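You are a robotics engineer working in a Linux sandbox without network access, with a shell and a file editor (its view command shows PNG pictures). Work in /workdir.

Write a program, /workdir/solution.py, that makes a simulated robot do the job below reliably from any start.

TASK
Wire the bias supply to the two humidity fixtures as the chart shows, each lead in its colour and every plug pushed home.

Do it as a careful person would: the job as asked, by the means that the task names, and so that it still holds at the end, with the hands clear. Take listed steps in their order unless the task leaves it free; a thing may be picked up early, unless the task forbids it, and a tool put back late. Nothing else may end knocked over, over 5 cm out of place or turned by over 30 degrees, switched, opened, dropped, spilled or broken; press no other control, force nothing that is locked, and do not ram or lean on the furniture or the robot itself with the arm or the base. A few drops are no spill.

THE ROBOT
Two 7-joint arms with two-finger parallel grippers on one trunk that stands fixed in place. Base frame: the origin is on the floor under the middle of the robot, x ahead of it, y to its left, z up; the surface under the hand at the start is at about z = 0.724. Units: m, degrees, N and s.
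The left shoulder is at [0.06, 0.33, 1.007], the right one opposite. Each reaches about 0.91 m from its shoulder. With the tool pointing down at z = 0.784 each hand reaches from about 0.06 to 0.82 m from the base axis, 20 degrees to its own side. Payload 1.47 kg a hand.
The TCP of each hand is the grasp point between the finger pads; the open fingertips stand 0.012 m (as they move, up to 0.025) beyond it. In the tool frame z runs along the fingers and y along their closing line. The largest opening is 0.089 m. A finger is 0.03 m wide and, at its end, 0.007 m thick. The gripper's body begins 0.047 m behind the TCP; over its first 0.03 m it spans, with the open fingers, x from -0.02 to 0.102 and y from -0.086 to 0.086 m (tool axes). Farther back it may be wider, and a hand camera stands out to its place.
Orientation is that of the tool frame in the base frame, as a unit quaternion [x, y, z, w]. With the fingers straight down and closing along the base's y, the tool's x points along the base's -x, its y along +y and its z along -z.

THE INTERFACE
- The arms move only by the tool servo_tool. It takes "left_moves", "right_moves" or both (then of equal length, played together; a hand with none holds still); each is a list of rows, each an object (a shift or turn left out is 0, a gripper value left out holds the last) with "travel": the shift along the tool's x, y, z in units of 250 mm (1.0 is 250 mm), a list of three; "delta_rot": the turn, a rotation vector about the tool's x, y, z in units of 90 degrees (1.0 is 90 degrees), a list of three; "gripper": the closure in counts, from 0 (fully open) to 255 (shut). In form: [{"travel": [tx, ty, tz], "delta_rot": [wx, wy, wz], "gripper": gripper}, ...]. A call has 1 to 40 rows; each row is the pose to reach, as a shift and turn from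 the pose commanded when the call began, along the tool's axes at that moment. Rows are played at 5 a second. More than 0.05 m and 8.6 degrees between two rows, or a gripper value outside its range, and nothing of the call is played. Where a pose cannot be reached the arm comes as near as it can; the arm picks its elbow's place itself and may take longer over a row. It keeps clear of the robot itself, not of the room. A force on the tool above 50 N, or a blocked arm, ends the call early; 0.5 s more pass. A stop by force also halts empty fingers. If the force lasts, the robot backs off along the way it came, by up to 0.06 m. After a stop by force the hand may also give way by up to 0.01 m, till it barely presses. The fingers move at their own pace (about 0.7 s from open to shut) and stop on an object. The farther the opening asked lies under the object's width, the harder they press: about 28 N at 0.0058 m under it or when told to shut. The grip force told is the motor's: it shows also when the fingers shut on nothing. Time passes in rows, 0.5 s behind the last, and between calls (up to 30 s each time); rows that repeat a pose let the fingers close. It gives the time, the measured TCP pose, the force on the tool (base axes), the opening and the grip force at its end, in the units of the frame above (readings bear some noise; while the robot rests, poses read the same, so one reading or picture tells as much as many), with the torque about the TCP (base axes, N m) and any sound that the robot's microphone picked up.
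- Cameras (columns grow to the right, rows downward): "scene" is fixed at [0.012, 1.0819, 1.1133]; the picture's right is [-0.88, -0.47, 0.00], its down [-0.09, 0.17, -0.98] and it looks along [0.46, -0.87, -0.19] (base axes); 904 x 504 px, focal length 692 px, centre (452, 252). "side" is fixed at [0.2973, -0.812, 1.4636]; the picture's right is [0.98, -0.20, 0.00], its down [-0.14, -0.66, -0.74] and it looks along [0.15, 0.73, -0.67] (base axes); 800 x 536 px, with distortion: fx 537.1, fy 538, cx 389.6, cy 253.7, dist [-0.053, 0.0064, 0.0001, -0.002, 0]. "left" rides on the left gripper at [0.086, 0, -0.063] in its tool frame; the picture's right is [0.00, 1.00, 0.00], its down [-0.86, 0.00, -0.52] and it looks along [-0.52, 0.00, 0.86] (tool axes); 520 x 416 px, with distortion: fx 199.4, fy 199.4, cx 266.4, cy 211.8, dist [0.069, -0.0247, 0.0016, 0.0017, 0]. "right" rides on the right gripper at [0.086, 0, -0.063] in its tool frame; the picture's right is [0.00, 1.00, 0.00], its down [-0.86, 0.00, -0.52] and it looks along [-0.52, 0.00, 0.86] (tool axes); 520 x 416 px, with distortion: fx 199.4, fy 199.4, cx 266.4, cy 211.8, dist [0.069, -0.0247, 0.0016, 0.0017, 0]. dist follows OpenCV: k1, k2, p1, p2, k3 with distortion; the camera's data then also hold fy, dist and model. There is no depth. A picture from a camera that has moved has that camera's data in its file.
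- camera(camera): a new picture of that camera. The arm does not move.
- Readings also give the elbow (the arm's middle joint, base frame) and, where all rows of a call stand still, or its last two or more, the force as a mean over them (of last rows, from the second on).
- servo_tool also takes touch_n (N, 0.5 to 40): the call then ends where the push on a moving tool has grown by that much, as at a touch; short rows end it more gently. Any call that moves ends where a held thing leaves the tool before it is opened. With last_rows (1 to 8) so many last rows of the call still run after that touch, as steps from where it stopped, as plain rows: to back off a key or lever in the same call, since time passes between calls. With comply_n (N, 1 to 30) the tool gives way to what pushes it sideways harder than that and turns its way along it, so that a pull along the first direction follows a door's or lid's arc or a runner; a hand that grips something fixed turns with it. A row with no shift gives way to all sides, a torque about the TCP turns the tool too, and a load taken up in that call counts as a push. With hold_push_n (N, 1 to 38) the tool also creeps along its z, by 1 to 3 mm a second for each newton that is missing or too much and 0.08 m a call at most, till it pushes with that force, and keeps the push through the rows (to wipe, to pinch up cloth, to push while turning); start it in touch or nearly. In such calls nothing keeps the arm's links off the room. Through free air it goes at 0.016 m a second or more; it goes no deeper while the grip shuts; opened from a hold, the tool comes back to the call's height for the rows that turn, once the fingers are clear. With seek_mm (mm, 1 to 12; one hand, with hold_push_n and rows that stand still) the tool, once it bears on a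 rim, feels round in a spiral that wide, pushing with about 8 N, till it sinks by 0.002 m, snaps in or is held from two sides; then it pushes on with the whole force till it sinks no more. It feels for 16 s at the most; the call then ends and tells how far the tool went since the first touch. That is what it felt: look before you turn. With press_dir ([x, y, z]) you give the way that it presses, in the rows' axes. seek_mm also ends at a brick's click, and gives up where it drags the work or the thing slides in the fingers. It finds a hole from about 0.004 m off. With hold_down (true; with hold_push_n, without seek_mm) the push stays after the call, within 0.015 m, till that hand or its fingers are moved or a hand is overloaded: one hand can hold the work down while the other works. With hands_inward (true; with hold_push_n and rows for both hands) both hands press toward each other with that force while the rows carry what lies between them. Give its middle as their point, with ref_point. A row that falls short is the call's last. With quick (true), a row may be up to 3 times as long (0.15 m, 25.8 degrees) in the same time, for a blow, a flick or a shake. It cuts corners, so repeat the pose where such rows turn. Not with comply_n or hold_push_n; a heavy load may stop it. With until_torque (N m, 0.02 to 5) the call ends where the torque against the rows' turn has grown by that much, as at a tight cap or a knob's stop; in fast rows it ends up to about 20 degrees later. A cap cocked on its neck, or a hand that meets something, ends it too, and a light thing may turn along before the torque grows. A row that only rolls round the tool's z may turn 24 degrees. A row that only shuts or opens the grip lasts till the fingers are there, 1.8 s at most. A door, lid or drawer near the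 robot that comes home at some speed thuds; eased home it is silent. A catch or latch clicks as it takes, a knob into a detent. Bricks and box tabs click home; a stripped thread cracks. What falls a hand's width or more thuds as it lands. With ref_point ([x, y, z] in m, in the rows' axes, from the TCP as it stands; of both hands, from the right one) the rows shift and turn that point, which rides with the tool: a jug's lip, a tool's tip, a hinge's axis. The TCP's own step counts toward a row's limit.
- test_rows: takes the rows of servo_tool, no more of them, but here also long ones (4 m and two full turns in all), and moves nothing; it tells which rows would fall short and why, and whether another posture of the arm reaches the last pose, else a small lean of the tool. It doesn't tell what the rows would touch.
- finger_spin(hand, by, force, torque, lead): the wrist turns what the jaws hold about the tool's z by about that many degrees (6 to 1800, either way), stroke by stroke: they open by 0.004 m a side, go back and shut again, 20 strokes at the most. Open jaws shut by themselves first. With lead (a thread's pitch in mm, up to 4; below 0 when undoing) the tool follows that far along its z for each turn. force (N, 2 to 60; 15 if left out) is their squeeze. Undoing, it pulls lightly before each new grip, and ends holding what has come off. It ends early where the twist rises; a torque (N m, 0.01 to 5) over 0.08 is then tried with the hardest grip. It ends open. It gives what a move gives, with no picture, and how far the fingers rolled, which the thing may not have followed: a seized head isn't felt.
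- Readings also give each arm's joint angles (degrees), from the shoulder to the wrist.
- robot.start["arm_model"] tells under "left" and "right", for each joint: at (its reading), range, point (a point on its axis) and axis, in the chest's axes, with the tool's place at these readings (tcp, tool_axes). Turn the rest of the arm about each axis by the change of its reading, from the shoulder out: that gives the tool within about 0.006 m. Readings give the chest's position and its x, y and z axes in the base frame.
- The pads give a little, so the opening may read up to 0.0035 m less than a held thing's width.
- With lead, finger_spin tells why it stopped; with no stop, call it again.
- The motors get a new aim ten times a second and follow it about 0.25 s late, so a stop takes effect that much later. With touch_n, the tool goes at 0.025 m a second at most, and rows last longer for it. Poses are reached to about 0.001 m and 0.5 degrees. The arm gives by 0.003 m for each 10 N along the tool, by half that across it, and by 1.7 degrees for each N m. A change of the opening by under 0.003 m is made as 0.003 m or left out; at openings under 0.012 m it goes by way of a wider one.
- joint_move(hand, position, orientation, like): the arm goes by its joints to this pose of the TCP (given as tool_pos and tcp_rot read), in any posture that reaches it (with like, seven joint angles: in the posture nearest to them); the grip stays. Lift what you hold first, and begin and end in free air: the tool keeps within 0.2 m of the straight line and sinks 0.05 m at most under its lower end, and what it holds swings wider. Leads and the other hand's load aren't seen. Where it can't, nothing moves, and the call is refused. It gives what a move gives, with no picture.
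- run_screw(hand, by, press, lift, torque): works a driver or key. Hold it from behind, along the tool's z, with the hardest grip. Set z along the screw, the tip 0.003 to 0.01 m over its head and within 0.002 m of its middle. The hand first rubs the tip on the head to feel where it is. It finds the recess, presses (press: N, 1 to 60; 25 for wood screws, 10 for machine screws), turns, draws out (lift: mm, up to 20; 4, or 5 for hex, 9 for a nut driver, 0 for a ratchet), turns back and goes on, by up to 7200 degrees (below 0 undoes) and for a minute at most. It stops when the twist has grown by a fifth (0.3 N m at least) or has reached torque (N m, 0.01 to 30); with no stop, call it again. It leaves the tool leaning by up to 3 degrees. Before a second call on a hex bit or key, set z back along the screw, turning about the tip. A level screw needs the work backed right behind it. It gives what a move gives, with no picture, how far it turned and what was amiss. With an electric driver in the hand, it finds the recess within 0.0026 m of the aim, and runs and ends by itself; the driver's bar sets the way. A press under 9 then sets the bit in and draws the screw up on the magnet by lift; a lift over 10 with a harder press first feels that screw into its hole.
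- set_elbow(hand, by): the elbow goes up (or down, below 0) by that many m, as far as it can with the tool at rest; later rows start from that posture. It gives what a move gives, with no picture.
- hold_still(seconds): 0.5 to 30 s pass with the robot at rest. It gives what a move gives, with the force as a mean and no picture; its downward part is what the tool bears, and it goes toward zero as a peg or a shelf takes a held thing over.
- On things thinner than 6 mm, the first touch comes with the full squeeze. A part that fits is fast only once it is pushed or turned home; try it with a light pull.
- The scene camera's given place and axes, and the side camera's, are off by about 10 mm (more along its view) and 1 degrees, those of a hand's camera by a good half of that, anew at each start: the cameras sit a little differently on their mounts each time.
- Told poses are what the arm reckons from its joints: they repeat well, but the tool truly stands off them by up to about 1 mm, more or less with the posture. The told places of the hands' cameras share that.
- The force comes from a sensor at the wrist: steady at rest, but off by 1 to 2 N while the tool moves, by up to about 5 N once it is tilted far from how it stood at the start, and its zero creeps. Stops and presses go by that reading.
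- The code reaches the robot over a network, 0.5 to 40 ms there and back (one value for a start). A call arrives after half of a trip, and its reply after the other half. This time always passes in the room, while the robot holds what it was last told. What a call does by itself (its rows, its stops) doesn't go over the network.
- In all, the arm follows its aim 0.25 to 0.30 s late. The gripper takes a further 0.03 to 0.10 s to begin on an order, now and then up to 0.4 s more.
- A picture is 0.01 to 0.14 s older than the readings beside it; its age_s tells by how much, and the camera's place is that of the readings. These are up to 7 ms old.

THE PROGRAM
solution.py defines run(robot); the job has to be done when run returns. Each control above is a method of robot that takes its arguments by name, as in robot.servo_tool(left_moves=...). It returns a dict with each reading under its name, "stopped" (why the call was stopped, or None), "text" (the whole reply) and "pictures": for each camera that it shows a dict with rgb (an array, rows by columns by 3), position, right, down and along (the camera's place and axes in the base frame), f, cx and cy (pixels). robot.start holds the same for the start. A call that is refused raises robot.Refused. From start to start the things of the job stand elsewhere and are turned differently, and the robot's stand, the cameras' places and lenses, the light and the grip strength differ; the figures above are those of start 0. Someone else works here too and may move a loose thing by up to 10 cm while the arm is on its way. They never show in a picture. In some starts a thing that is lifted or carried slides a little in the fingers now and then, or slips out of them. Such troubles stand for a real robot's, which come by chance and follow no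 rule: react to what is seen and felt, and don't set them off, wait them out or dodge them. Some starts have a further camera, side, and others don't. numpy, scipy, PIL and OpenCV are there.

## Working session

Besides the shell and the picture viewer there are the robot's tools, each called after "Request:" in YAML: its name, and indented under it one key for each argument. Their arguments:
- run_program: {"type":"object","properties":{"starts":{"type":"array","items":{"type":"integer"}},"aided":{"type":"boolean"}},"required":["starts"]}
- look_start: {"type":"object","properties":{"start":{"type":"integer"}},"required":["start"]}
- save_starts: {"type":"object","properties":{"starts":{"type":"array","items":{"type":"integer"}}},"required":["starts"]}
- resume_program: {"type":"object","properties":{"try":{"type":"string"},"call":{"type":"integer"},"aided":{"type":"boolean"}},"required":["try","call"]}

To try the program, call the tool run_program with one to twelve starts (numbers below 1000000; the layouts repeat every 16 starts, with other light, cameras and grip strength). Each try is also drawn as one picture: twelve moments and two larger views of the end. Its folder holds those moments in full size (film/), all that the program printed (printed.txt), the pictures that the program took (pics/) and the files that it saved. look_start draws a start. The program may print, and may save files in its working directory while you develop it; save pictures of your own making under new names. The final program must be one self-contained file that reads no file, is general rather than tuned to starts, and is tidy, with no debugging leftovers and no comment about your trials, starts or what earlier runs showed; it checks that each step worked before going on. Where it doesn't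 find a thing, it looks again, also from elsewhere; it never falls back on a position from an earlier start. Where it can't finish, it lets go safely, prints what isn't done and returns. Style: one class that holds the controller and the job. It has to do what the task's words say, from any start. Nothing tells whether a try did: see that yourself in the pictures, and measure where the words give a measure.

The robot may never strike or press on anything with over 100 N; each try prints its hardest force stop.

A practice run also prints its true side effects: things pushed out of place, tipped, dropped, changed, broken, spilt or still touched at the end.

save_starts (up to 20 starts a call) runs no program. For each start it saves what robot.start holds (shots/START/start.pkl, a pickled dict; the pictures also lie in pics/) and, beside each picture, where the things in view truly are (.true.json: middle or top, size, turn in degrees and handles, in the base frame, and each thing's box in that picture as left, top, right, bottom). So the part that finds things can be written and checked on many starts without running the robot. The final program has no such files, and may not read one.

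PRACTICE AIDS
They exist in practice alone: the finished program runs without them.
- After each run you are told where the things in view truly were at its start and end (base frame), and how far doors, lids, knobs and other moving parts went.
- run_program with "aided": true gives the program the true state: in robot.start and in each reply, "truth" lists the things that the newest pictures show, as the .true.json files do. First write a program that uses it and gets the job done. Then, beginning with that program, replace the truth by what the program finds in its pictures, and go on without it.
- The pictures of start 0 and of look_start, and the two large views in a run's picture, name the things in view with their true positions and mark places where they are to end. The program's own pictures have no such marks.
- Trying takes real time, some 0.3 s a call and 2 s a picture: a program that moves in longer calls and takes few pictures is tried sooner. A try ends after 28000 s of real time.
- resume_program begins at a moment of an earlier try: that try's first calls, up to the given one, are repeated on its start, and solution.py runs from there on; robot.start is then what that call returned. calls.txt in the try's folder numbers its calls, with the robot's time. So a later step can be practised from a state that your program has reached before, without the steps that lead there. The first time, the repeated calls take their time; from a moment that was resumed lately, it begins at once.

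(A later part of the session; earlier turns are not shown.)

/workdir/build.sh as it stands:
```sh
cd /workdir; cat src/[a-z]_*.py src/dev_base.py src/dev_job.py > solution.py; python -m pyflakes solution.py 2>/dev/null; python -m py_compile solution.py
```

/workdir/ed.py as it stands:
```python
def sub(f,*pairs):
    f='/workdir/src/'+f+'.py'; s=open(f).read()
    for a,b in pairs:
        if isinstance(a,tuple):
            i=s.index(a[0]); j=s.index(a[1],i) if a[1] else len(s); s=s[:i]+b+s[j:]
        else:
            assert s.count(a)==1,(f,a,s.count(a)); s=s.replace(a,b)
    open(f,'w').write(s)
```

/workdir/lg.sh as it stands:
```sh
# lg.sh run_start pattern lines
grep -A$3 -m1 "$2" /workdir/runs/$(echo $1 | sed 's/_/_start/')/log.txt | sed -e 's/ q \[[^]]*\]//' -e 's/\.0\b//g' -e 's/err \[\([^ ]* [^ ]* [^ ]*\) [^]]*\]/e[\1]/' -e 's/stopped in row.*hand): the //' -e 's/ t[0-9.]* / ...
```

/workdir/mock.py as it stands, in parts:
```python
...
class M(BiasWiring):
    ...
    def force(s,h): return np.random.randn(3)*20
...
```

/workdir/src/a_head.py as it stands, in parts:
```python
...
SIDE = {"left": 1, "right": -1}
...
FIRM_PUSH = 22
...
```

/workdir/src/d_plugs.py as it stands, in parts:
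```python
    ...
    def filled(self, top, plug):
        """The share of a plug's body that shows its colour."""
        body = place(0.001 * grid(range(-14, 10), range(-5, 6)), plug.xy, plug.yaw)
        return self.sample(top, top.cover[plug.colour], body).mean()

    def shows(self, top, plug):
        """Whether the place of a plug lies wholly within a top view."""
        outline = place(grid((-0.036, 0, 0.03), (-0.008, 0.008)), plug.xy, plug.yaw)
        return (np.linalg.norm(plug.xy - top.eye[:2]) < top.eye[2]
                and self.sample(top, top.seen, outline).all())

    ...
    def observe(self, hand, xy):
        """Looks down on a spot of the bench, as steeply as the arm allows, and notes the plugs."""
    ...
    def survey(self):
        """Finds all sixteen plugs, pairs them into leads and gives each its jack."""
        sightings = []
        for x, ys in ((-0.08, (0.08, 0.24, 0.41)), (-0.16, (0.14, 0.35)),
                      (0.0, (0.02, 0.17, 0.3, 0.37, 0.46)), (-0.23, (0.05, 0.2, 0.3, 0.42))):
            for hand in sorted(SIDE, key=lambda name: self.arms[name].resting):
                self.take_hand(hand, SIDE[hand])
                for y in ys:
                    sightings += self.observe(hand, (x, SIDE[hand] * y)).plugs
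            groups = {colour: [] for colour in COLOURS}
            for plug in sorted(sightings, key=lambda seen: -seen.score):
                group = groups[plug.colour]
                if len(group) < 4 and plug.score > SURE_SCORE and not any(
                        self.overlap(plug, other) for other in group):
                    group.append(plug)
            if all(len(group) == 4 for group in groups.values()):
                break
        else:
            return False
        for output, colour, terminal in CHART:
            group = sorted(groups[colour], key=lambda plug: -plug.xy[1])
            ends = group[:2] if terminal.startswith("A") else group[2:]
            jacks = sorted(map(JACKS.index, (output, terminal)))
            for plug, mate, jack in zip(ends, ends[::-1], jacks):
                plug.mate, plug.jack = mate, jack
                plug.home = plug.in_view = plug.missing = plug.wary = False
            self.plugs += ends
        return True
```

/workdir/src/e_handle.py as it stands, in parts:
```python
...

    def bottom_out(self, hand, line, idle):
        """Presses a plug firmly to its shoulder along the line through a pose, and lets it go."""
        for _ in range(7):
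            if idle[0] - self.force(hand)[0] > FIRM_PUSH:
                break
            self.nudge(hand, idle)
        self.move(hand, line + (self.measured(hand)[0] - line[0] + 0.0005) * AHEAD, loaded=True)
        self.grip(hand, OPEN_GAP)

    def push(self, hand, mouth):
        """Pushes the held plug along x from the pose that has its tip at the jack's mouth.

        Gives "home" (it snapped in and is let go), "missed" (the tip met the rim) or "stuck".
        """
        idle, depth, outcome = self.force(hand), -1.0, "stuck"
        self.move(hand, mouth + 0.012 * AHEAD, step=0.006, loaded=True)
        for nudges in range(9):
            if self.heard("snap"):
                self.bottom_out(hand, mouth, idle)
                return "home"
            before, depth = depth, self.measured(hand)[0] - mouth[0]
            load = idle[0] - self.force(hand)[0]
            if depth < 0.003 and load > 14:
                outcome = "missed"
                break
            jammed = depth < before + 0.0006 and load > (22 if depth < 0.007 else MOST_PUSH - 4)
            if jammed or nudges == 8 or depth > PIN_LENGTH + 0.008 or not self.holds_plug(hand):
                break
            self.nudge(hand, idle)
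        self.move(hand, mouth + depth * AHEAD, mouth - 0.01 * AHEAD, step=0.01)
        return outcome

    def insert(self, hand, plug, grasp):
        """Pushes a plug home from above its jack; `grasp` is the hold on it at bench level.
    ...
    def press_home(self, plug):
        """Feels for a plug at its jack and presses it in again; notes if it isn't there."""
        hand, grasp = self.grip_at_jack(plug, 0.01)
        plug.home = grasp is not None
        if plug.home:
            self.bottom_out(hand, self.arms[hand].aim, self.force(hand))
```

Request:
resume_program:
  try: "014_start133"
  call: 449

```text
start 133: the program ran to its end; ended at 1272 s after 214 calls; force stops 0; side effects: none; picture: runs/016_start133/film.png
truly, at the start (base frame, m): red test lead middle [0.461, 0.24, 0.722]; red banana plug middle [0.582, 0.23, 0.726], turned -108.0 degrees; red banana plug middle [0.565, 0.177, 0.726], turned -108.0 degrees; black test lead middle [0.498, 0.057, 0.722]; black banana plug middle [0.622, 0.084, 0.726], turned -91.0 degrees; black banana plug middle [0.621, 0.028, 0.726], turned -91.0 degrees; yellow test lead middle [0.549, 0.21, 0.724]; yellow banana plug middle [0.673, 0.208, 0.726], turned -108.0 degrees; yellow banana plug middle [0.656, 0.155, 0.726], turned -108.0 degrees; blue test lead middle [0.519, -0.025, 0.723]; blue banana plug middle [0.64, -0.026, 0.726], turned -104.0 degrees; blue banana plug middle [0.626, -0.08, 0.726], turned -104.0 degrees; yellow test lead middle [0.414, -0.298, 0.723]; yellow banana plug middle [0.535, -0.299, 0.726], turned -104.0 degrees; yellow banana plug middle [0.521, -0.354, 0.726], turned -104.0 degrees; blue test lead middle [0.421, -0.195, 0.722]
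truly, at the end (base frame, m): red test lead middle [0.6, 0.134, 0.741]; red banana plug middle [0.721, 0.21, 0.762], turned -100.0 degrees; red banana plug middle [0.688, 0.02, 0.762], turned -100.0 degrees; black test lead middle [0.603, 0.075, 0.756]; black banana plug middle [0.716, 0.175, 0.762], turned 80.0 degrees; black banana plug middle [0.681, -0.015, 0.762], turned 82.0 degrees; yellow test lead middle [0.591, 0.024, 0.741]; yellow banana plug middle [0.709, 0.139, 0.762], turned -100.0 degrees; yellow banana plug middle [0.662, -0.121, 0.762], turned -101.0 degrees; blue test lead middle [0.589, -0.01, 0.741]; blue banana plug middle [0.703, 0.104, 0.762], turned -100.0 degrees; blue banana plug middle [0.655, -0.157, 0.762], turned -101.0 degrees; yellow test lead middle [0.561, -0.168, 0.745]; yellow banana plug middle [0.675, -0.051, 0.762], turned -100.0 degrees; yellow banana plug middle [0.628, -0.311, 0.762], turned -101.0 degrees; blue test lead middle [0.546, -0.199, 0.74]
A move was refused: row 1 steps farther than a row can; nothing moved
```

```bash
cd /workdir && ALL=1 python sm.py 016 | cut -c1-300; grep -B8 -m3 "CHECK pressed" runs/016_start133/log.txt | sed -e 's/ q \[[^]]*\]//' -e 's/stopped in row.*hand): the //' | cut -c1-140; grep -c snap runs/016_start133/log.txt
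```

```text
== 016_start133
CHECK unseated 0 1 0.94
CHECK unseated 0 2 0.56
CHECK unseated 1 A3 1.0
CHECK unseated 2 7 0.99
CHECK unseated 3 B4 0.04
CHECK pressed 1 True
CHECK pressed 2 True
CHECK pressed A3 True
CHECK pressed 7 True
CHECK pressed B4 False
bla>8 S15:8(-91,-125,-8)c11 pull S16:8(-187,-82,-10)c0 missed home S18:B4(-203,-206,-54)c0 home True
END 16 real 0 sim 12 1272.3 pulls 1 grip 27 outs 0
  #55 t985.0 l [-29.9 126.0 63.0 0.0 0.0 0.0] err [0.0 0.5 -0.5 0.1 0.1 -0.2] gap 21.3/0 F [0.2, -0.2, -0.7]   
  #56 t986.1 l [-29.9 126.2 62.9 0.0 0.0 -0.1] err [0.1 -0.4 -0.5 0.1 0.1 -0.2] gap 12.1/28 F [0.2, -0.4, -0.8]   
  #57 t987.1 l [-23.9 126.2 64.9 0.0 0.6 -0.1] err [-4.2 -0.9 -2.2 -0.1 -0.9 0.3] gap 12.1/28 F [-10.0, 1.3, -0.2]   
  #58 t988.0 l [-17.9 126.8 67.2 0.0 1.2 -0.1] err [-8.3 -1.3 -4.4 -0.3 -1.5 0.3] gap 12.1/28 F [-19.7, 3.1, 0.1]   
  #59 t989.0 l [-11.9 128.2 69.6 0.0 1.8 -0.1] err [-10.4 -2.8 -6.5 -0.5 -2.2 0.1] gap 12.1/28 F [-21.7, 2.2, -2.5]   
  #60 t989.9 l [-5.9 129.2 70.9 0.0 2.4 -0.1] err [-14.8 -3.9 -7.7 -0.4 -2.8 0.3] gap 12.1/28 F [-32.3, 2.9, -0.9]   
  #61 t990.7 l [-20.2 126.2 62.9 0.0 0.0 -0.1] err [-0.6 -0.8 0.3 -0.3 -0.0 0.1] gap 12.1/28 F [-3.2, -0.3, 1.2]   
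  #62 t991.8 l [-20.2 126.2 62.9 0.0 0.0 -0.1] err [0.2 -0.0 0.4 -0.3 -0.0 0.1] gap 20.7/0 F [0.3, -0.2, -0.7]   
CHECK pressed 1 True
--
  #67 t1005.0 r [-30.1 90.1 63.0 0.0 0.0 0.0] err [-0.1 -0.3 -0.0 0.0 -0.0 0.1] gap 20.4/0 F [0.4, -0.2, -0.4]   
  #68 t1006.9 r [-30.2 90.0 63.0 0.0 -0.0 0.0] err [-0.2 -0.4 -0.1 -0.1 -0.1 0.1] gap 12.8/28 F [0.2, -1.1, -0.4]   
  #69 t1007.9 r [-24.2 90.0 65.0 0.0 0.6 0.0] err [-3.4 -0.0 -2.1 -0.1 -0.6 -0.4] gap 12.8/28 F [-6.1, -4.6, -0.9]   
  #70 t1008.8 r [-18.2 88.6 66.9 0.0 1.2 0.0] err [-7.6 1.5 -4.0 0.0 -1.2 -0.7] gap 12.8/28 F [-12.2, -4.7, -1.9]   
  #71 t1009.8 r [-12.2 87.1 68.3 0.0 1.8 0.0] err [-9.3 2.5 -5.7 0.2 -1.3 -0.6] gap 12.8/28 F [-14.0, -3.6, -3.4]   
  #72 t1010.7 r [-6.2 86.1 69.2 0.0 2.4 0.0] err [-15.2 3.6 -6.5 0.4 -2.0 -0.5] gap 12.8/28 F [-24.9, -7.7, -1.3]   
  #73 t1011.5 r [-20.9 90.0 63.0 0.0 -0.0 0.0] err [-0.4 -0.2 -0.1 -0.2 0.0 -0.1] gap 12.8/28 F [-2.5, -3.2, 0.0]   
  #74 t1012.6 r [-20.9 90.0 63.0 0.0 -0.0 0.0] err [-0.2 0.2 -0.2 -0.2 0.0 -0.1] gap 21.3/0 F [0.4, -0.5, -0.7]   
CHECK pressed 2 True
--
  #78 t1022.0 l [-30.1 247.0 113.0 0.0 0.0 0.0] err [0.4 0.6 0.3 0.1 -0.1 0.3] gap 20.4/0 F [0.3, 0.2, -0.9]   
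  #79 t1024.5 l [-30.1 247.0 63.0 0.0 0.0 0.0] err [-0.3 0.2 -0.8 0.1 0.2 -0.2] gap 20.4/0 F [0.2, -0.3, -0.3]   
  #80 t1025.7 l [-30.2 247.0 62.8 0.0 0.1 -0.1] err [0.4 -0.4 -0.2 0.1 0.2 -0.0] gap 12.1/28 F [0.3, 0.1, -0.2]   
  #81 t1026.6 l [-24.2 247.0 64.8 0.0 0.7 -0.1] err [-3.1 -0.5 -2.2 -0.1 -0.8 -0.3] gap 12.1/28 F [-7.8, 0.2, -0.5]   
  #82 t1027.6 l [-18.2 247.1 66.7 0.0 1.3 -0.1] err [-7.9 -0.6 -3.8 -0.2 -1.6 0.0] gap 12.1/28 F [-19.4, 1.9, 0.5]   
  #83 t1028.5 l [-12.2 247.8 69.1 0.0 1.9 -0.1] err [-12.5 -1.4 -6.5 -0.2 -2.8 0.3] gap 12.1/28 F [-31.8, 3.0, 2.4]   
  #84 t1029.3 l [-24.2 247.0 62.8 0.0 0.1 -0.1] err [-0.7 -0.4 -0.4 -0.3 -0.5 -0.1] gap 12.1/28 F [-2.3, -0.1, 0.1]   
  #85 t1030.4 l [-24.2 247.0 62.8 0.0 0.1 -0.1] err [-0.2 -0.1 -0.3 -0.3 0.0 0.3] gap 20.7/0 F [0.2, -0.4, -0.7]   
CHECK pressed A3 True
2
```

```bash
cd /workdir && cat > /tmp/e4.py <<'E'
import sys; sys.path.insert(0,'/workdir')
from ed import sub
sub('e_handle',
("def bottom_out(self, hand, line, idle):","def bottom_out(self, hand, line, idle, load):"),
('''"""Presses a plug firmly to its shoulder along the line through a pose, and lets it go."""''','''"""Presses a plug to its shoulder with a load, along x through a pose, and lets it go."""'''),
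("[0] > FIRM_PUSH:","[0] > load:"),
("self.bottom_out(hand, mouth, idle)","self.bottom_out(hand, mouth, idle, FIRM_PUSH)"),
("self.arms[hand].aim, self.force(hand))","self.arms[hand].aim, self.force(hand), FIRM_PUSH + 8)"))
sub('d_plugs',("                    sightings += self.observe(hand, (x, SIDE[hand] * y)).plugs\n",
"""                    top = self.observe(hand, (x, SIDE[hand] * y))
                    sightings = top.plugs + [plug for plug in sightings if not self.shows(top, plug)
                                             or self.filled(top, plug) > 0.25]
"""))
E
python /tmp/e4.py; sh build.sh; python mock.py 0.2 014_100 | cut -c1-100 | tail -2; awk 'length>100{print FILENAME": "FNR}' src/[a-z]_*.py
```

```text
Not done: the red plug for jack B3.
014_100 14
src/d_plugs.py: 48
src/d_plugs.py: 77
src/e_handle.py: 12
src/f_free.py: 62
```

Request:
run_program:
  starts: [113,114,115,102,103,104,106,108,110,165,144,109]

```text
start 113: the program ran to its end; ended at 785 s after 482 calls; force stops 0; side effects: none; picture: runs/017_start113/film.png
truly, at the start (base frame, m): red test lead middle [0.388, 0.206, 0.72]; red banana plug middle [0.465, 0.3, 0.724], turned -52.0 degrees; red banana plug middle [0.498, 0.255, 0.724], turned -53.0 degrees; black test lead middle [0.429, -0.008, 0.72]; black banana plug middle [0.522, 0.067, 0.724], turned -76.0 degrees; black banana plug middle [0.557, 0.022, 0.724], turned -61.0 degrees; yellow test lead middle [0.316, 0.108, 0.72]; yellow banana plug middle [0.43, 0.157, 0.724], turned -73.0 degrees; yellow banana plug middle [0.438, 0.109, 0.724], turned -81.0 degrees; blue test lead middle [0.418, -0.05, 0.722]; blue banana plug middle [0.539, -0.042, 0.724], turned -96.0 degrees; blue banana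 plug middle [0.53, -0.089, 0.724], turned -98.0 degrees; yellow test lead middle [0.405, -0.395, 0.72]; yellow banana plug middle [0.507, -0.331, 0.724], turned -72.0 degrees; yellow banana plug middle [0.525, -0.385, 0.724], turned -72.0 degrees; blue test lead middle [0.42, -0.244, 0.72]
truly, at the end (base frame, m): red test lead middle [0.487, 0.115, 0.741]; red banana plug middle [0.589, 0.217, 0.76], turned -87.0 degrees; red banana plug middle [0.599, 0.024, 0.76], turned -87.0 degrees; black test lead middle [0.483, 0.078, 0.736]; black banana plug middle [0.591, 0.181, 0.759], turned -87.0 degrees; black banana plug middle [0.601, -0.011, 0.76], turned -87.0 degrees; yellow test lead middle [0.505, 0.008, 0.74]; yellow banana plug middle [0.593, 0.145, 0.76], turned -87.0 degrees; yellow banana plug middle [0.606, -0.119, 0.76], turned -87.0 degrees; blue test lead middle [0.51, -0.028, 0.738]; blue banana plug middle [0.594, 0.109, 0.76], turned -87.0 degrees; blue banana plug middle [0.608, -0.155, 0.76], turned -87.0 degrees; yellow test lead middle [0.529, -0.181, 0.746]; yellow banana plug middle [0.602, -0.048, 0.759], turned 93.0 degrees; yellow banana plug middle [0.616, -0.312, 0.76], turned 93.0 degrees; blue test lead middle [0.512, -0.222, 0.739]

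start 114: the program ran to its end; ended at 683 s after 429 calls; force stops 0; side effects: none; picture: runs/017_start114/film.png
truly, at the start (base frame, m): red test lead middle [0.376, 0.308, 0.727]; red banana plug middle [0.497, 0.308, 0.73], turned -103.0 degrees; red banana plug middle [0.484, 0.254, 0.73], turned -104.0 degrees; black test lead middle [0.325, 0.092, 0.727]; black banana plug middle [0.449, 0.121, 0.73], turned -89.0 degrees; black banana plug middle [0.45, 0.065, 0.73], turned -89.0 degrees; yellow test lead middle [0.278, 0.186, 0.727]; yellow banana plug middle [0.399, 0.212, 0.73], turned -91.0 degrees; yellow banana plug middle [0.399, 0.156, 0.73], turned -91.0 degrees; blue test lead middle [0.358, -0.046, 0.727]; blue banana plug middle [0.472, -0.005, 0.73], turned -84.0 degrees; blue banana plug middle [0.479, -0.061, 0.73], turned -84.0 degrees; yellow test lead middle [0.313, -0.355, 0.727]; yellow banana plug middle [0.418, -0.291, 0.73], turned -73.0 degrees; yellow banana plug middle [0.431, -0.347, 0.73], turned -72.0 degrees; blue test lead middle [0.396, -0.296, 0.727]
truly, at the end (base frame, m): red test lead middle [0.436, 0.145, 0.747]; red banana plug middle [0.533, 0.252, 0.766], turned -85.0 degrees; red banana plug middle [0.551, 0.059, 0.766], turned -85.0 degrees; black test lead middle [0.434, 0.109, 0.742]; black banana plug middle [0.537, 0.216, 0.766], turned -85.0 degrees; black banana plug middle [0.554, 0.024, 0.766], turned -85.0 degrees; yellow test lead middle [0.457, 0.039, 0.746]; yellow banana plug middle [0.54, 0.18, 0.766], turned -85.0 degrees; yellow banana plug middle [0.564, -0.084, 0.766], turned -85.0 degrees; blue test lead middle [0.464, 0.004, 0.746]; blue banana plug middle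 [0.543, 0.144, 0.766], turned -85.0 degrees; blue banana plug middle [0.567, -0.12, 0.766], turned -85.0 degrees; yellow test lead middle [0.478, -0.153, 0.75]; yellow banana plug middle [0.558, -0.012, 0.766], turned -85.0 degrees; yellow banana plug middle [0.582, -0.276, 0.766], turned -85.0 degrees; blue test lead middle [0.473, -0.189, 0.745]

start 115: the program ran to its end; ended at 905 s after 533 calls; force stops 0; side effects: none; picture: runs/017_start115/film.png
truly, at the start (base frame, m): red test lead middle [0.389, 0.303, 0.715]; red banana plug middle [0.498, 0.355, 0.719], turned -78.0 degrees; red banana plug middle [0.51, 0.3, 0.719], turned -78.0 degrees; black test lead middle [0.322, 0.011, 0.716]; black banana plug middle [0.431, 0.085, 0.719], turned -68.0 degrees; black banana plug middle [0.441, 0.03, 0.719], turned -69.0 degrees; yellow test lead middle [0.279, 0.117, 0.715]; yellow banana plug middle [0.387, 0.178, 0.719], turned -73.0 degrees; yellow banana plug middle [0.403, 0.125, 0.719], turned -73.0 degrees; blue test lead middle [0.339, -0.055, 0.716]; blue banana plug middle [0.447, -0.018, 0.719], turned -84.0 degrees; blue banana plug middle [0.465, -0.069, 0.719], turned -84.0 degrees; yellow test lead middle [0.321, -0.294, 0.715]; yellow banana plug middle [0.441, -0.301, 0.719], turned -106.0 degrees; yellow banana plug middle [0.426, -0.355, 0.719], turned -106.0 degrees; blue test lead middle [0.428, -0.283, 0.716]
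truly, at the end (base frame, m): red test lead middle [0.438, 0.138, 0.732]; red banana plug middle [0.534, 0.243, 0.755], turned -84.0 degrees; red banana plug middle [0.552, 0.051, 0.755], turned -85.0 degrees; black test lead middle [0.434, 0.109, 0.733]; black banana plug middle [0.538, 0.207, 0.755], turned -85.0 degrees; black banana plug middle [0.556, 0.015, 0.755], turned -85.0 degrees; yellow test lead middle [0.459, 0.028, 0.736]; yellow banana plug middle [0.541, 0.171, 0.755], turned -84.0 degrees; yellow banana plug middle [0.566, -0.092, 0.755], turned -85.0 degrees; blue test lead middle [0.466, -0.005, 0.733]; blue banana plug middle [0.544, 0.135, 0.755], turned -84.0 degrees; blue banana plug middle [0.569, -0.128, 0.755], turned -85.0 degrees; yellow test lead middle [0.481, -0.164, 0.737]; yellow banana plug middle [0.559, -0.021, 0.755], turned -84.0 degrees; yellow banana plug middle [0.584, -0.285, 0.755], turned -85.0 degrees; blue test lead middle [0.474, -0.199, 0.735]

start 102: the program ran to its end; ended at 956 s after 516 calls; force stops 0; side effects: none; picture: runs/017_start102/film.png
truly, at the start (base frame, m): red test lead middle [0.484, 0.283, 0.727]; red banana plug middle [0.6, 0.249, 0.73], turned -120.0 degrees; red banana plug middle [0.573, 0.201, 0.73], turned -120.0 degrees; black test lead middle [0.409, 0.048, 0.727]; black banana plug middle [0.536, 0.032, 0.731], turned -109.0 degrees; black banana plug middle [0.517, -0.02, 0.73], turned -109.0 degrees; yellow test lead middle [0.474, 0.079, 0.728]; yellow banana plug middle [0.592, 0.116, 0.73], turned -85.0 degrees; yellow banana plug middle [0.597, 0.061, 0.73], turned -85.0 degrees; blue test lead middle [0.44, -0.053, 0.727]; blue banana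 plug middle [0.56, -0.068, 0.73], turned -111.0 degrees; blue banana plug middle [0.54, -0.121, 0.73], turned -111.0 degrees; yellow test lead middle [0.302, -0.341, 0.727]; yellow banana plug middle [0.422, -0.36, 0.73], turned -113.0 degrees; yellow banana plug middle [0.4, -0.412, 0.73], turned -113.0 degrees; blue test lead middle [0.338, -0.242, 0.728]
truly, at the end (base frame, m): red test lead middle [0.537, 0.076, 0.746]; red banana plug middle [0.662, 0.146, 0.766], turned -103.0 degrees; red banana plug middle [0.619, -0.042, 0.766], turned -103.0 degrees; black test lead middle [0.524, 0.046, 0.742]; black banana plug middle [0.654, 0.111, 0.766], turned -103.0 degrees; black banana plug middle [0.611, -0.077, 0.766], turned -103.0 degrees; yellow test lead middle [0.535, -0.038, 0.757]; yellow banana plug middle [0.587, -0.183, 0.766], turned -103.0 degrees; yellow banana plug middle [0.646, 0.076, 0.766], turned -103.0 degrees; blue test lead middle [0.52, -0.065, 0.746]; blue banana plug middle [0.638, 0.041, 0.766], turned -103.0 degrees; blue banana plug middle [0.579, -0.218, 0.766], turned -103.0 degrees; yellow test lead middle [0.484, -0.221, 0.748]; yellow banana plug middle [0.603, -0.112, 0.766], turned -103.0 degrees; yellow banana plug middle [0.544, -0.371, 0.766], turned -103.0 degrees; blue test lead middle [0.468, -0.254, 0.745]

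start 103: the program ran to its end; ended at 845 s after 466 calls; force stops 0; side effects: none; picture: runs/017_start103/film.png
truly, at the start (base frame, m): red test lead middle [0.389, 0.204, 0.724]; red banana plug middle [0.504, 0.24, 0.727], turned -86.0 degrees; red banana plug middle [0.508, 0.184, 0.727], turned -86.0 degrees; black test lead middle [0.463, 0.074, 0.724]; black banana plug middle [0.586, 0.043, 0.727], turned -117.0 degrees; black banana plug middle [0.561, -0.007, 0.727], turned -117.0 degrees; yellow test lead middle [0.469, 0.204, 0.728]; yellow banana plug middle [0.576, 0.146, 0.727], turned -132.0 degrees; yellow banana plug middle [0.538, 0.104, 0.727], turned -132.0 degrees; blue test lead middle [0.393, -0.079, 0.724]; blue banana plug middle [0.513, -0.061, 0.727], turned -95.0 degrees; blue banana plug middle [0.508, -0.116, 0.727], turned -95.0 degrees; yellow test lead middle [0.382, -0.34, 0.724]; yellow banana plug middle [0.502, -0.354, 0.727], turned -110.0 degrees; yellow banana plug middle [0.483, -0.406, 0.727], turned -110.0 degrees; blue test lead middle [0.344, -0.226, 0.724]
truly, at the end (base frame, m): red test lead middle [0.53, 0.089, 0.745]; red banana plug middle [0.652, 0.164, 0.763], turned -100.0 degrees; red banana plug middle [0.617, -0.026, 0.763], turned -101.0 degrees; black test lead middle [0.518, 0.054, 0.739]; black banana plug middle [0.646, 0.129, 0.763], turned -100.0 degrees; black banana plug middle [0.611, -0.061, 0.763], turned -100.0 degrees; yellow test lead middle [0.521, -0.02, 0.743]; yellow banana plug middle [0.639, 0.093, 0.763], turned -100.0 degrees; yellow banana plug middle [0.591, -0.167, 0.763], turned -101.0 degrees; blue test lead middle [0.519, -0.056, 0.743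]; blue banana plug middle [0.633, 0.058, 0.763], turned -100.0 degrees; blue banana plug middle [0.585, -0.203, 0.763], turned -101.0 degrees; yellow test lead middle [0.491, -0.21, 0.745]; yellow banana plug middle [0.604, -0.097, 0.763], turned -100.0 degrees; yellow banana plug middle [0.557, -0.357, 0.763], turned -101.0 degrees; blue test lead middle [0.479, -0.242, 0.739]

start 104: the program ran to its end; ended at 1198 s after 635 calls; force stops 0; side effects: none; picture: runs/017_start104/film.png
truly, at the start (base frame, m): red test lead middle [0.612, 0.275, 0.727]; red banana plug middle [0.732, 0.261, 0.731], turned -110.0 degrees; red banana plug middle [0.713, 0.209, 0.731], turned -110.0 degrees; black test lead middle [0.437, 0.046, 0.727]; black banana plug middle [0.559, 0.006, 0.731], turned -123.0 degrees; black banana plug middle [0.528, -0.041, 0.731], turned -123.0 degrees; yellow test lead middle [0.398, 0.139, 0.727]; yellow banana plug middle [0.517, 0.107, 0.731], turned -118.0 degrees; yellow banana plug middle [0.491, 0.058, 0.731], turned -118.0 degrees; blue test lead middle [0.404, -0.122, 0.728]; blue banana plug middle [0.521, -0.088, 0.731], turned -88.0 degrees; blue banana plug middle [0.523, -0.144, 0.731], turned -91.0 degrees; yellow test lead middle [0.286, -0.38, 0.727]; yellow banana plug middle [0.403, -0.351, 0.731], turned -89.0 degrees; yellow banana plug middle [0.404, -0.407, 0.731], turned -89.0 degrees; blue test lead middle [0.327, -0.251, 0.727]
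truly, at the end (base frame, m): red test lead middle [0.536, 0.058, 0.745]; red banana plug middle [0.659, 0.133, 0.767], turned -102.0 degrees; red banana plug middle [0.62, -0.056, 0.767], turned -102.0 degrees; black test lead middle [0.522, 0.025, 0.743]; black banana plug middle [0.652, 0.098, 0.767], turned -102.0 degrees; black banana plug middle [0.613, -0.091, 0.767], turned -102.0 degrees; yellow test lead middle [0.526, -0.047, 0.747]; yellow banana plug middle [0.645, 0.063, 0.767], turned -101.0 degrees; yellow banana plug middle [0.591, -0.197, 0.767], turned -102.0 degrees; blue test lead middle [0.52, -0.085, 0.749]; blue banana plug middle [0.637, 0.028, 0.767], turned -102.0 degrees; blue banana plug middle [0.584, -0.232, 0.767], turned -102.0 degrees; yellow test lead middle [0.489, -0.239, 0.747]; yellow banana plug middle [0.605, -0.126, 0.767], turned -101.0 degrees; yellow banana plug middle [0.552, -0.386, 0.767], turned -102.0 degrees; blue test lead middle [0.473, -0.27, 0.744]

start 106: the program ran to its end; ended at 680 s after 411 calls; force stops 0; side effects: none; picture: runs/017_start106/film.png
truly, at the start (base frame, m): red test lead middle [0.394, 0.204, 0.729]; red banana plug middle [0.507, 0.247, 0.732], turned -83.0 degrees; red banana plug middle [0.515, 0.191, 0.732], turned -83.0 degrees; black test lead middle [0.42, 0.012, 0.729]; black banana plug middle [0.547, 0.007, 0.732], turned -103.0 degrees; black banana plug middle [0.532, -0.047, 0.732], turned -105.0 degrees; yellow test lead middle [0.41, 0.099, 0.729]; yellow banana plug middle [0.53, 0.134, 0.732], turned -82.0 degrees; yellow banana plug middle [0.53, 0.078, 0.732], turned -91.0 degrees; blue test lead middle [0.346, -0.087, 0.729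]; blue banana plug middle [0.467, -0.082, 0.732], turned -101.0 degrees; blue banana plug middle [0.456, -0.137, 0.732], turned -101.0 degrees; yellow test lead middle [0.286, -0.41, 0.729]; yellow banana plug middle [0.401, -0.401, 0.732], turned -99.0 degrees; yellow banana plug middle [0.402, -0.455, 0.732], turned -101.0 degrees; blue test lead middle [0.335, -0.34, 0.729]
truly, at the end (base frame, m): red test lead middle [0.489, 0.059, 0.75]; red banana plug middle [0.61, 0.138, 0.768], turned -99.0 degrees; red banana plug middle [0.579, -0.053, 0.768], turned -99.0 degrees; black test lead middle [0.477, 0.024, 0.744]; black banana plug middle [0.604, 0.102, 0.768], turned -99.0 degrees; black banana plug middle [0.573, -0.088, 0.768], turned -99.0 degrees; yellow test lead middle [0.487, -0.045, 0.749]; yellow banana plug middle [0.598, 0.067, 0.768], turned -99.0 degrees; yellow banana plug middle [0.556, -0.195, 0.768], turned -92.0 degrees; blue test lead middle [0.481, -0.085, 0.748]; blue banana plug middle [0.592, 0.031, 0.768], turned -99.0 degrees; blue banana plug middle [0.55, -0.23, 0.768], turned -99.0 degrees; yellow test lead middle [0.456, -0.24, 0.751]; yellow banana plug middle [0.567, -0.124, 0.768], turned -99.0 degrees; yellow banana plug middle [0.525, -0.385, 0.768], turned -99.0 degrees; blue test lead middle [0.441, -0.274, 0.747]

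start 108: the program ran to its end; ended at 839 s after 479 calls; force stops 0; side effects: none; picture: runs/017_start108/film.png
truly, at the start (base frame, m): red test lead middle [0.44, 0.354, 0.719]; red banana plug middle [0.56, 0.336, 0.722], turned -112.0 degrees; red banana plug middle [0.539, 0.284, 0.722], turned -112.0 degrees; black test lead middle [0.383, 0.066, 0.72]; black banana plug middle [0.507, 0.093, 0.722], turned -90.0 degrees; black banana plug middle [0.507, 0.036, 0.722], turned -93.0 degrees; yellow test lead middle [0.396, 0.126, 0.719]; yellow banana plug middle [0.493, 0.204, 0.722], turned -64.0 degrees; yellow banana plug middle [0.517, 0.154, 0.722], turned -67.0 degrees; blue test lead middle [0.426, -0.079, 0.719]; blue banana plug middle [0.528, -0.012, 0.722], turned -70.0 degrees; blue banana plug middle [0.546, -0.065, 0.722], turned -70.0 degrees; yellow test lead middle [0.478, -0.384, 0.72]; yellow banana plug middle [0.578, -0.316, 0.722], turned -67.0 degrees; yellow banana plug middle [0.598, -0.368, 0.722], turned -72.0 degrees; blue test lead middle [0.468, -0.257, 0.719]
truly, at the end (base frame, m): red test lead middle [0.49, 0.121, 0.743]; red banana plug middle [0.582, 0.235, 0.758], turned -81.0 degrees; red banana plug middle [0.61, 0.044, 0.758], turned -82.0 degrees; black test lead middle [0.497, 0.075, 0.74]; black banana plug middle [0.587, 0.199, 0.758], turned -81.0 degrees; black banana plug middle [0.615, 0.009, 0.758], turned -81.0 degrees; yellow test lead middle [0.516, 0.03, 0.743]; yellow banana plug middle [0.592, 0.164, 0.758], turned -81.0 degrees; yellow banana plug middle [0.631, -0.098, 0.758], turned -123.0 degrees; blue test lead middle [0.527, -0.017, 0.738]; blue banana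 plug middle [0.598, 0.128, 0.758], turned -81.0 degrees; blue banana plug middle [0.636, -0.134, 0.758], turned -82.0 degrees; yellow test lead middle [0.55, -0.174, 0.745]; yellow banana plug middle [0.66, -0.289, 0.758], turned 98.0 degrees; yellow banana plug middle [0.621, -0.027, 0.758], turned 98.0 degrees; blue test lead middle [0.547, -0.209, 0.737]

start 110: the program ran to its end; ended at 767 s after 448 calls; force stops 0; side effects: none; picture: runs/017_start110/film.png
truly, at the start (base frame, m): red test lead middle [0.474, 0.348, 0.725]; red banana plug middle [0.589, 0.387, 0.728], turned -85.0 degrees; red banana plug middle [0.594, 0.331, 0.728], turned -85.0 degrees; black test lead middle [0.383, 0.138, 0.725]; black banana plug middle [0.509, 0.121, 0.728], turned -110.0 degrees; black banana plug middle [0.49, 0.069, 0.728], turned -110.0 degrees; yellow test lead middle [0.416, 0.211, 0.725]; yellow banana plug middle [0.537, 0.237, 0.728], turned -91.0 degrees; yellow banana plug middle [0.536, 0.181, 0.728], turned -91.0 degrees; blue test lead middle [0.403, 0.009, 0.725]; blue banana plug middle [0.523, 0.027, 0.728], turned -95.0 degrees; blue banana plug middle [0.518, -0.029, 0.728], turned -95.0 degrees; yellow test lead middle [0.318, -0.349, 0.725]; yellow banana plug middle [0.416, -0.28, 0.728], turned -68.0 degrees; yellow banana plug middle [0.437, -0.332, 0.728], turned -68.0 degrees; blue test lead middle [0.326, -0.169, 0.725]
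truly, at the end (base frame, m): red test lead middle [0.477, 0.163, 0.745]; red banana plug middle [0.588, 0.254, 0.764], turned -93.0 degrees; red banana plug middle [0.579, 0.062, 0.764], turned -93.0 degrees; black test lead middle [0.47, 0.127, 0.74]; black banana plug middle [0.587, 0.218, 0.764], turned -93.0 degrees; black banana plug middle [0.577, 0.026, 0.764], turned -93.0 degrees; yellow test lead middle [0.483, 0.055, 0.743]; yellow banana plug middle [0.585, 0.182, 0.764], turned -93.0 degrees; yellow banana plug middle [0.572, -0.082, 0.764], turned -93.0 degrees; blue test lead middle [0.486, 0.019, 0.743]; blue banana plug middle [0.583, 0.146, 0.764], turned -93.0 degrees; blue banana plug middle [0.57, -0.118, 0.764], turned -93.0 degrees; yellow test lead middle [0.478, -0.139, 0.745]; yellow banana plug middle [0.575, -0.01, 0.764], turned -93.0 degrees; yellow banana plug middle [0.562, -0.275, 0.764], turned -93.0 degrees; blue test lead middle [0.467, -0.177, 0.744]

start 165: the program ran to its end; ended at 964 s after 532 calls; force stops 0; side effects: none; picture: runs/017_start165/film.png
truly, at the start (base frame, m): red test lead middle [0.461, 0.24, 0.73]; red banana plug middle [0.582, 0.23, 0.733], turned -108.0 degrees; red banana plug middle [0.565, 0.177, 0.733], turned -108.0 degrees; black test lead middle [0.498, 0.057, 0.73]; black banana plug middle [0.622, 0.084, 0.733], turned -91.0 degrees; black banana plug middle [0.621, 0.028, 0.733], turned -91.0 degrees; yellow test lead middle [0.549, 0.21, 0.731]; yellow banana plug middle [0.673, 0.208, 0.733], turned -108.0 degrees; yellow banana plug middle [0.656, 0.155, 0.733], turned -108.0 degrees; blue test lead middle [0.519, -0.025, 0.73]; blue banana plug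 middle [0.64, -0.026, 0.733], turned -104.0 degrees; blue banana plug middle [0.626, -0.08, 0.733], turned -104.0 degrees; yellow test lead middle [0.414, -0.298, 0.73]; yellow banana plug middle [0.535, -0.299, 0.733], turned -104.0 degrees; yellow banana plug middle [0.521, -0.354, 0.733], turned -104.0 degrees; blue test lead middle [0.421, -0.195, 0.73]
truly, at the end (base frame, m): red test lead middle [0.6, 0.135, 0.75]; red banana plug middle [0.722, 0.21, 0.769], turned -100.0 degrees; red banana plug middle [0.688, 0.02, 0.769], turned -100.0 degrees; black test lead middle [0.587, 0.098, 0.746]; black banana plug middle [0.715, 0.175, 0.769], turned -100.0 degrees; black banana plug middle [0.681, -0.015, 0.769], turned -100.0 degrees; yellow test lead middle [0.599, 0.026, 0.755]; yellow banana plug middle [0.662, -0.121, 0.77], turned -101.0 degrees; yellow banana plug middle [0.709, 0.139, 0.769], turned -100.0 degrees; blue test lead middle [0.589, -0.01, 0.748]; blue banana plug middle [0.703, 0.104, 0.769], turned -100.0 degrees; blue banana plug middle [0.656, -0.157, 0.769], turned -100.0 degrees; yellow test lead middle [0.561, -0.166, 0.754]; yellow banana plug middle [0.675, -0.051, 0.769], turned -100.0 degrees; yellow banana plug middle [0.628, -0.311, 0.769], turned -101.0 degrees; blue test lead middle [0.546, -0.199, 0.749]

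start 144: the program ran to its end; ended at 817 s after 457 calls; force stops 0; side effects: none; picture: runs/017_start144/film.png
truly, at the start (base frame, m): red test lead middle [0.512, 0.209, 0.719]; red banana plug middle [0.586, 0.306, 0.722], turned -51.0 degrees; red banana plug middle [0.621, 0.262, 0.722], turned -51.0 degrees; black test lead middle [0.489, 0.106, 0.719]; black banana plug middle [0.618, 0.098, 0.722], turned -99.0 degrees; black banana plug middle [0.597, 0.046, 0.722], turned -106.0 degrees; yellow test lead middle [0.469, 0.144, 0.72]; yellow banana plug middle [0.582, 0.188, 0.722], turned -74.0 degrees; yellow banana plug middle [0.593, 0.15, 0.722], turned -79.0 degrees; blue test lead middle [0.515, -0.031, 0.719]; blue banana plug middle [0.63, 0.009, 0.722], turned -85.0 degrees; blue banana plug middle [0.635, -0.047, 0.722], turned -85.0 degrees; yellow test lead middle [0.593, -0.377, 0.719]; yellow banana plug middle [0.692, -0.308, 0.722], turned -69.0 degrees; yellow banana plug middle [0.712, -0.361, 0.722], turned -69.0 degrees; blue test lead middle [0.507, -0.265, 0.718]
truly, at the end (base frame, m): red test lead middle [0.584, 0.137, 0.739]; red banana plug middle [0.677, 0.248, 0.758], turned -82.0 degrees; red banana plug middle [0.703, 0.057, 0.758], turned -82.0 degrees; black test lead middle [0.583, 0.102, 0.733]; black banana plug middle [0.682, 0.212, 0.758], turned -82.0 degrees; black banana plug middle [0.708, 0.021, 0.758], turned -82.0 degrees; yellow test lead middle [0.611, 0.032, 0.739]; yellow banana plug middle [0.722, -0.086, 0.758], turned 98.0 degrees; yellow banana plug middle [0.687, 0.176, 0.758], turned 98.0 degrees; blue test lead middle [0.619, -0.003, 0.738]; blue banana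 plug middle [0.692, 0.141, 0.758], turned -82.0 degrees; blue banana plug middle [0.727, -0.122, 0.758], turned -82.0 degrees; yellow test lead middle [0.669, -0.154, 0.755]; yellow banana plug middle [0.713, -0.015, 0.758], turned -82.0 degrees; yellow banana plug middle [0.748, -0.277, 0.758], turned -82.0 degrees; blue test lead middle [0.636, -0.195, 0.737]

start 109: the program ran to its end; ended at 914 s after 504 calls; force stops 1, the hardest at 61 N; side effects: none; picture: runs/017_start109/film.png
truly, at the start (base frame, m): red test lead middle [0.376, 0.27, 0.728]; red banana plug middle [0.476, 0.34, 0.732], turned -69.0 degrees; red banana plug middle [0.496, 0.287, 0.732], turned -69.0 degrees; black test lead middle [0.386, -0.011, 0.728]; black banana plug middle [0.487, 0.066, 0.732], turned -65.0 degrees; black banana plug middle [0.51, 0.015, 0.732], turned -65.0 degrees; yellow test lead middle [0.439, 0.095, 0.728]; yellow banana plug middle [0.538, 0.17, 0.732], turned -66.0 degrees; yellow banana plug middle [0.56, 0.119, 0.732], turned -66.0 degrees; blue test lead middle [0.434, -0.107, 0.729]; blue banana plug middle [0.525, -0.027, 0.732], turned -62.0 degrees; blue banana plug middle [0.551, -0.076, 0.732], turned -59.0 degrees; yellow test lead middle [0.503, -0.439, 0.728]; yellow banana plug middle [0.569, -0.338, 0.732], turned -47.0 degrees; yellow banana plug middle [0.608, -0.379, 0.732], turned -47.0 degrees; blue test lead middle [0.5, -0.331, 0.728]
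truly, at the end (base frame, m): red test lead middle [0.494, 0.108, 0.75]; red banana plug middle [0.573, 0.235, 0.768], turned -77.0 degrees; red banana plug middle [0.618, 0.048, 0.768], turned -77.0 degrees; black test lead middle [0.494, 0.08, 0.745]; black banana plug middle [0.582, 0.2, 0.768], turned -77.0 degrees; black banana plug middle [0.626, 0.013, 0.768], turned -77.0 degrees; yellow test lead middle [0.526, 0.015, 0.752]; yellow banana plug middle [0.59, 0.165, 0.768], turned -77.0 degrees; yellow banana plug middle [0.651, -0.093, 0.768], turned -77.0 degrees; blue test lead middle [0.563, -0.04, 0.758]; blue banana plug middle [0.599, 0.13, 0.768], turned -80.0 degrees; blue banana plug middle [0.659, -0.128, 0.768], turned 103.0 degrees; yellow test lead middle [0.58, -0.165, 0.753]; yellow banana plug middle [0.635, -0.023, 0.768], turned -77.0 degrees; yellow banana plug middle [0.695, -0.28, 0.768], turned -77.0 degrees; blue test lead middle [0.577, -0.21, 0.745]
```

```bash
cd /workdir; python sm.py 017
```

```text
== 017_start102
bla>A2 S20:2(-118,125,-6)c0 home S21:A2(-103,187,18)c52 pull S22:A2(-136,207,26)c94 pull S23:A2(-182,179,54)c69 pull S24:A2(-240,83,92)c60 home True
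blu>4 S36:B2(-119,-181,-12)c0 home S37:4(-101,-112,22)c82 PICKFAIL S38:4(-101,-111,22)c22 pull S39:4(-124,-148,20)c829 pull S40:4(-175,-113,40)c0 home True
red>7 LOST:7:49 S50:B3(-103,-140,6)c189 pull S51:7(-172,-56,10)c0 missed stuck PUTDOWN S54:B3(-185,-157,-22)c0 home S55:7(-189,-20,86)c0 home True
END 16 real 1494.972 955.7 pulls 9 grip 24 outs 0
== 017_start103
yel>A3 S25:A3(-85,287,-32)c17 pull S27:A3(-123,331,-40)c0 missed home S29:5(-170,265,-68)c0 missed home True
CHECK unseated 49 B4 0.55
CHECK pressed B4 True
END 16 real 1234.926 844.6 pulls 5 grip 28 outs 0
== 017_start104
red>A1 S22:1(28,403,-8)c0 pull S25:1(-78,357,-30)c0 home S27:A1(6,402,50)c0 pull S28:A1(-104,300,42)c0 missed home True
yel>A3 S30:A3(-145,264,-16)c118 pull S31:A3(-199,286,-16)c0 home S32:5(-159,205,-32)c156 pull S33:5(-244,218,-98)c0 missed stuck PUTDOWN S36:5(-195,135,-44)c0 home True
red>7 S41:7(-61,-19,2)c115 pull S42:7(-238,2,2)c0 missed missed home S46:B3(-106,-69,8)c10 PUTDOWN S47:B3(-104,-68,12)c0 PUTDOWN S48:B3(-108,-69,16)c0 HOIST <#390 pop> home S50:B3(-199,-186,-54)c47 pull S51:B3(-234,-162,-58)c0 home True
blu>A4 S53:A4(-144,-41,72)c157 pull S54:A4(-158,-59,74)c121 pull S55:A4(-158,-58,86)c48 pull S57:6(-186,-144,78)c78 PICKFAIL S58:A4(-198,-113,60)c354 PICKFAIL S59:6(-185,-145,78)c57 pull S60:6(-190,-203,56)c10 pull S61:6(-182,-236,22)c0 home S63:A4(-230,-88,130)c0 pull S64:A4(-211,-108,128)c0 home True
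END 16 real 1858.666 1198.0 pulls 12 grip 27 outs 0
== 017_start106
END 16 real 1004.207 679.8 pulls 4 grip 28 outs 0
== 017_start108
yel>A3 S25:5(-88,249,14)c0 pull S26:5(-126,250,10)c27 pull S27:5(-127,251,-2)c0 pull S28:5(-119,262,8)c0 PUTDOWN S29:A3(-105,301,16)c0 home S30:5(-97,230,20)c0 home True
END 16 real 1257.893 838.6 pulls 9 grip 28 outs 0
== 017_start109
red>7 S27:7(-51,-26,-10)c0 pull S28:7(-52,-26,-6)c0 pull S29:7(-173,-62,-16)c256 pull S30:7(-194,-51,-26)c33 home S31:B3(-179,-76,-12)c0 home True
yel>A3 S44:5(-52,209,12)c504 pull <#418 stopped in row 3 (right hand): the force on the tool passed its limit at 61 N (the reading> S45:A3(-61,264,10)c90 pull S46:5(-159,210,-2)c182 pull S47:5(-159,211,4)c181 pull S48:A3(-211,262,2)c0 home S49:5(-222,180,-94)c0 home True
END 16 real 1401.038 913.8 pulls 12 grip 28 outs 0
== 017_start110
yel>A3 S25:5(-61,243,2)c0 pull S26:A3(-160,286,-4)c0 home S28:5(-169,233,-72)c0 PUTDOWN S30:5(-169,235,-72)c0 home True
END 16 real 1135.999 766.8 pulls 6 grip 28 outs 0
== 017_start113
blu>A4 S20:6(-87,16,-10)c0 home S21:A4(-63,64,36)c0 missed home True
yel>A3 S26:5(-170,219,6)c35 pull S27:A3(-176,266,10)c0 home S28:5(-208,191,-50)c17 PICKFAIL S29:5(-209,192,-52)c16 pull S30:5(-240,196,-78)c0 home True
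yel>3 S35:3(-122,-225,12)c0 pull S37:3(-146,-225,16)c0 missed stuck PUTDOWN S40:B1(-131,-234,-62)c0 home S41:3(-186,-272,-86)c0 home True
red>7 LOST:7:49 S50:B3(-101,-76,2)c36 pull S51:7(-189,-38,0)c0 home S52:B3(-202,-127,-102)c0 home True
END 16 real 1120.417 784.9 pulls 5 grip 28 outs 1
== 017_start114
CHECK unseated 44 B4 0.47
CHECK pressed B4 True
END 16 real 1009.588 683.3 pulls 6 grip 28 outs 0
== 017_start115
red>A1 S24:1(-31,379,6)c0 home S25:A1(-47,378,54)c0 pull S26:A1(-112,340,56)c0 missed home True
red>7 S34:7(-119,-25,4)c0 pull S35:B3(-116,-81,4)c0 home S36:7(-111,-9,68)c15 PICKFAIL S37:7(-114,-13,78)c32 pull S38:7(-115,-53,64)c0 home True
bla>A2 S39:2(-95,150,60)c219 nopull S47:A2(-130,172,52)c266 pull S48:A2(-238,90,54)c0 home S49:2(-119,74,-46)c50 home True
END 16 real 1334.651 905.1 pulls 9 grip 26 outs 0
== 017_start144
yel>A3 S25:A3(-102,273,34)c87 pull S26:A3(-143,256,40)c122 nopull PICKFAIL S27:5(-119,297,66)c107 pull S28:5(-202,117,74)c0 home S29:A3(-209,172,94)c31 pull S30:A3(-202,150,82)c0 home True
END 16 real 1174.581 816.9 pulls 8 grip 28 outs 0
== 017_start165
yel>A3 S40:5(-67,253,-6)c10 pull S41:5(-132,322,-32)c1489 pull S42:A3(-181,270,-48)c313 pull S44:A3(-205,278,-32)c92 pull S46:A3(-241,271,-22)c70 pull S47:A3(-231,428,-2)c0 home S48:5(-211,382,60)c0 home True
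END 16 real 1396.028 964.4 pulls 10 grip 28 outs 0
```

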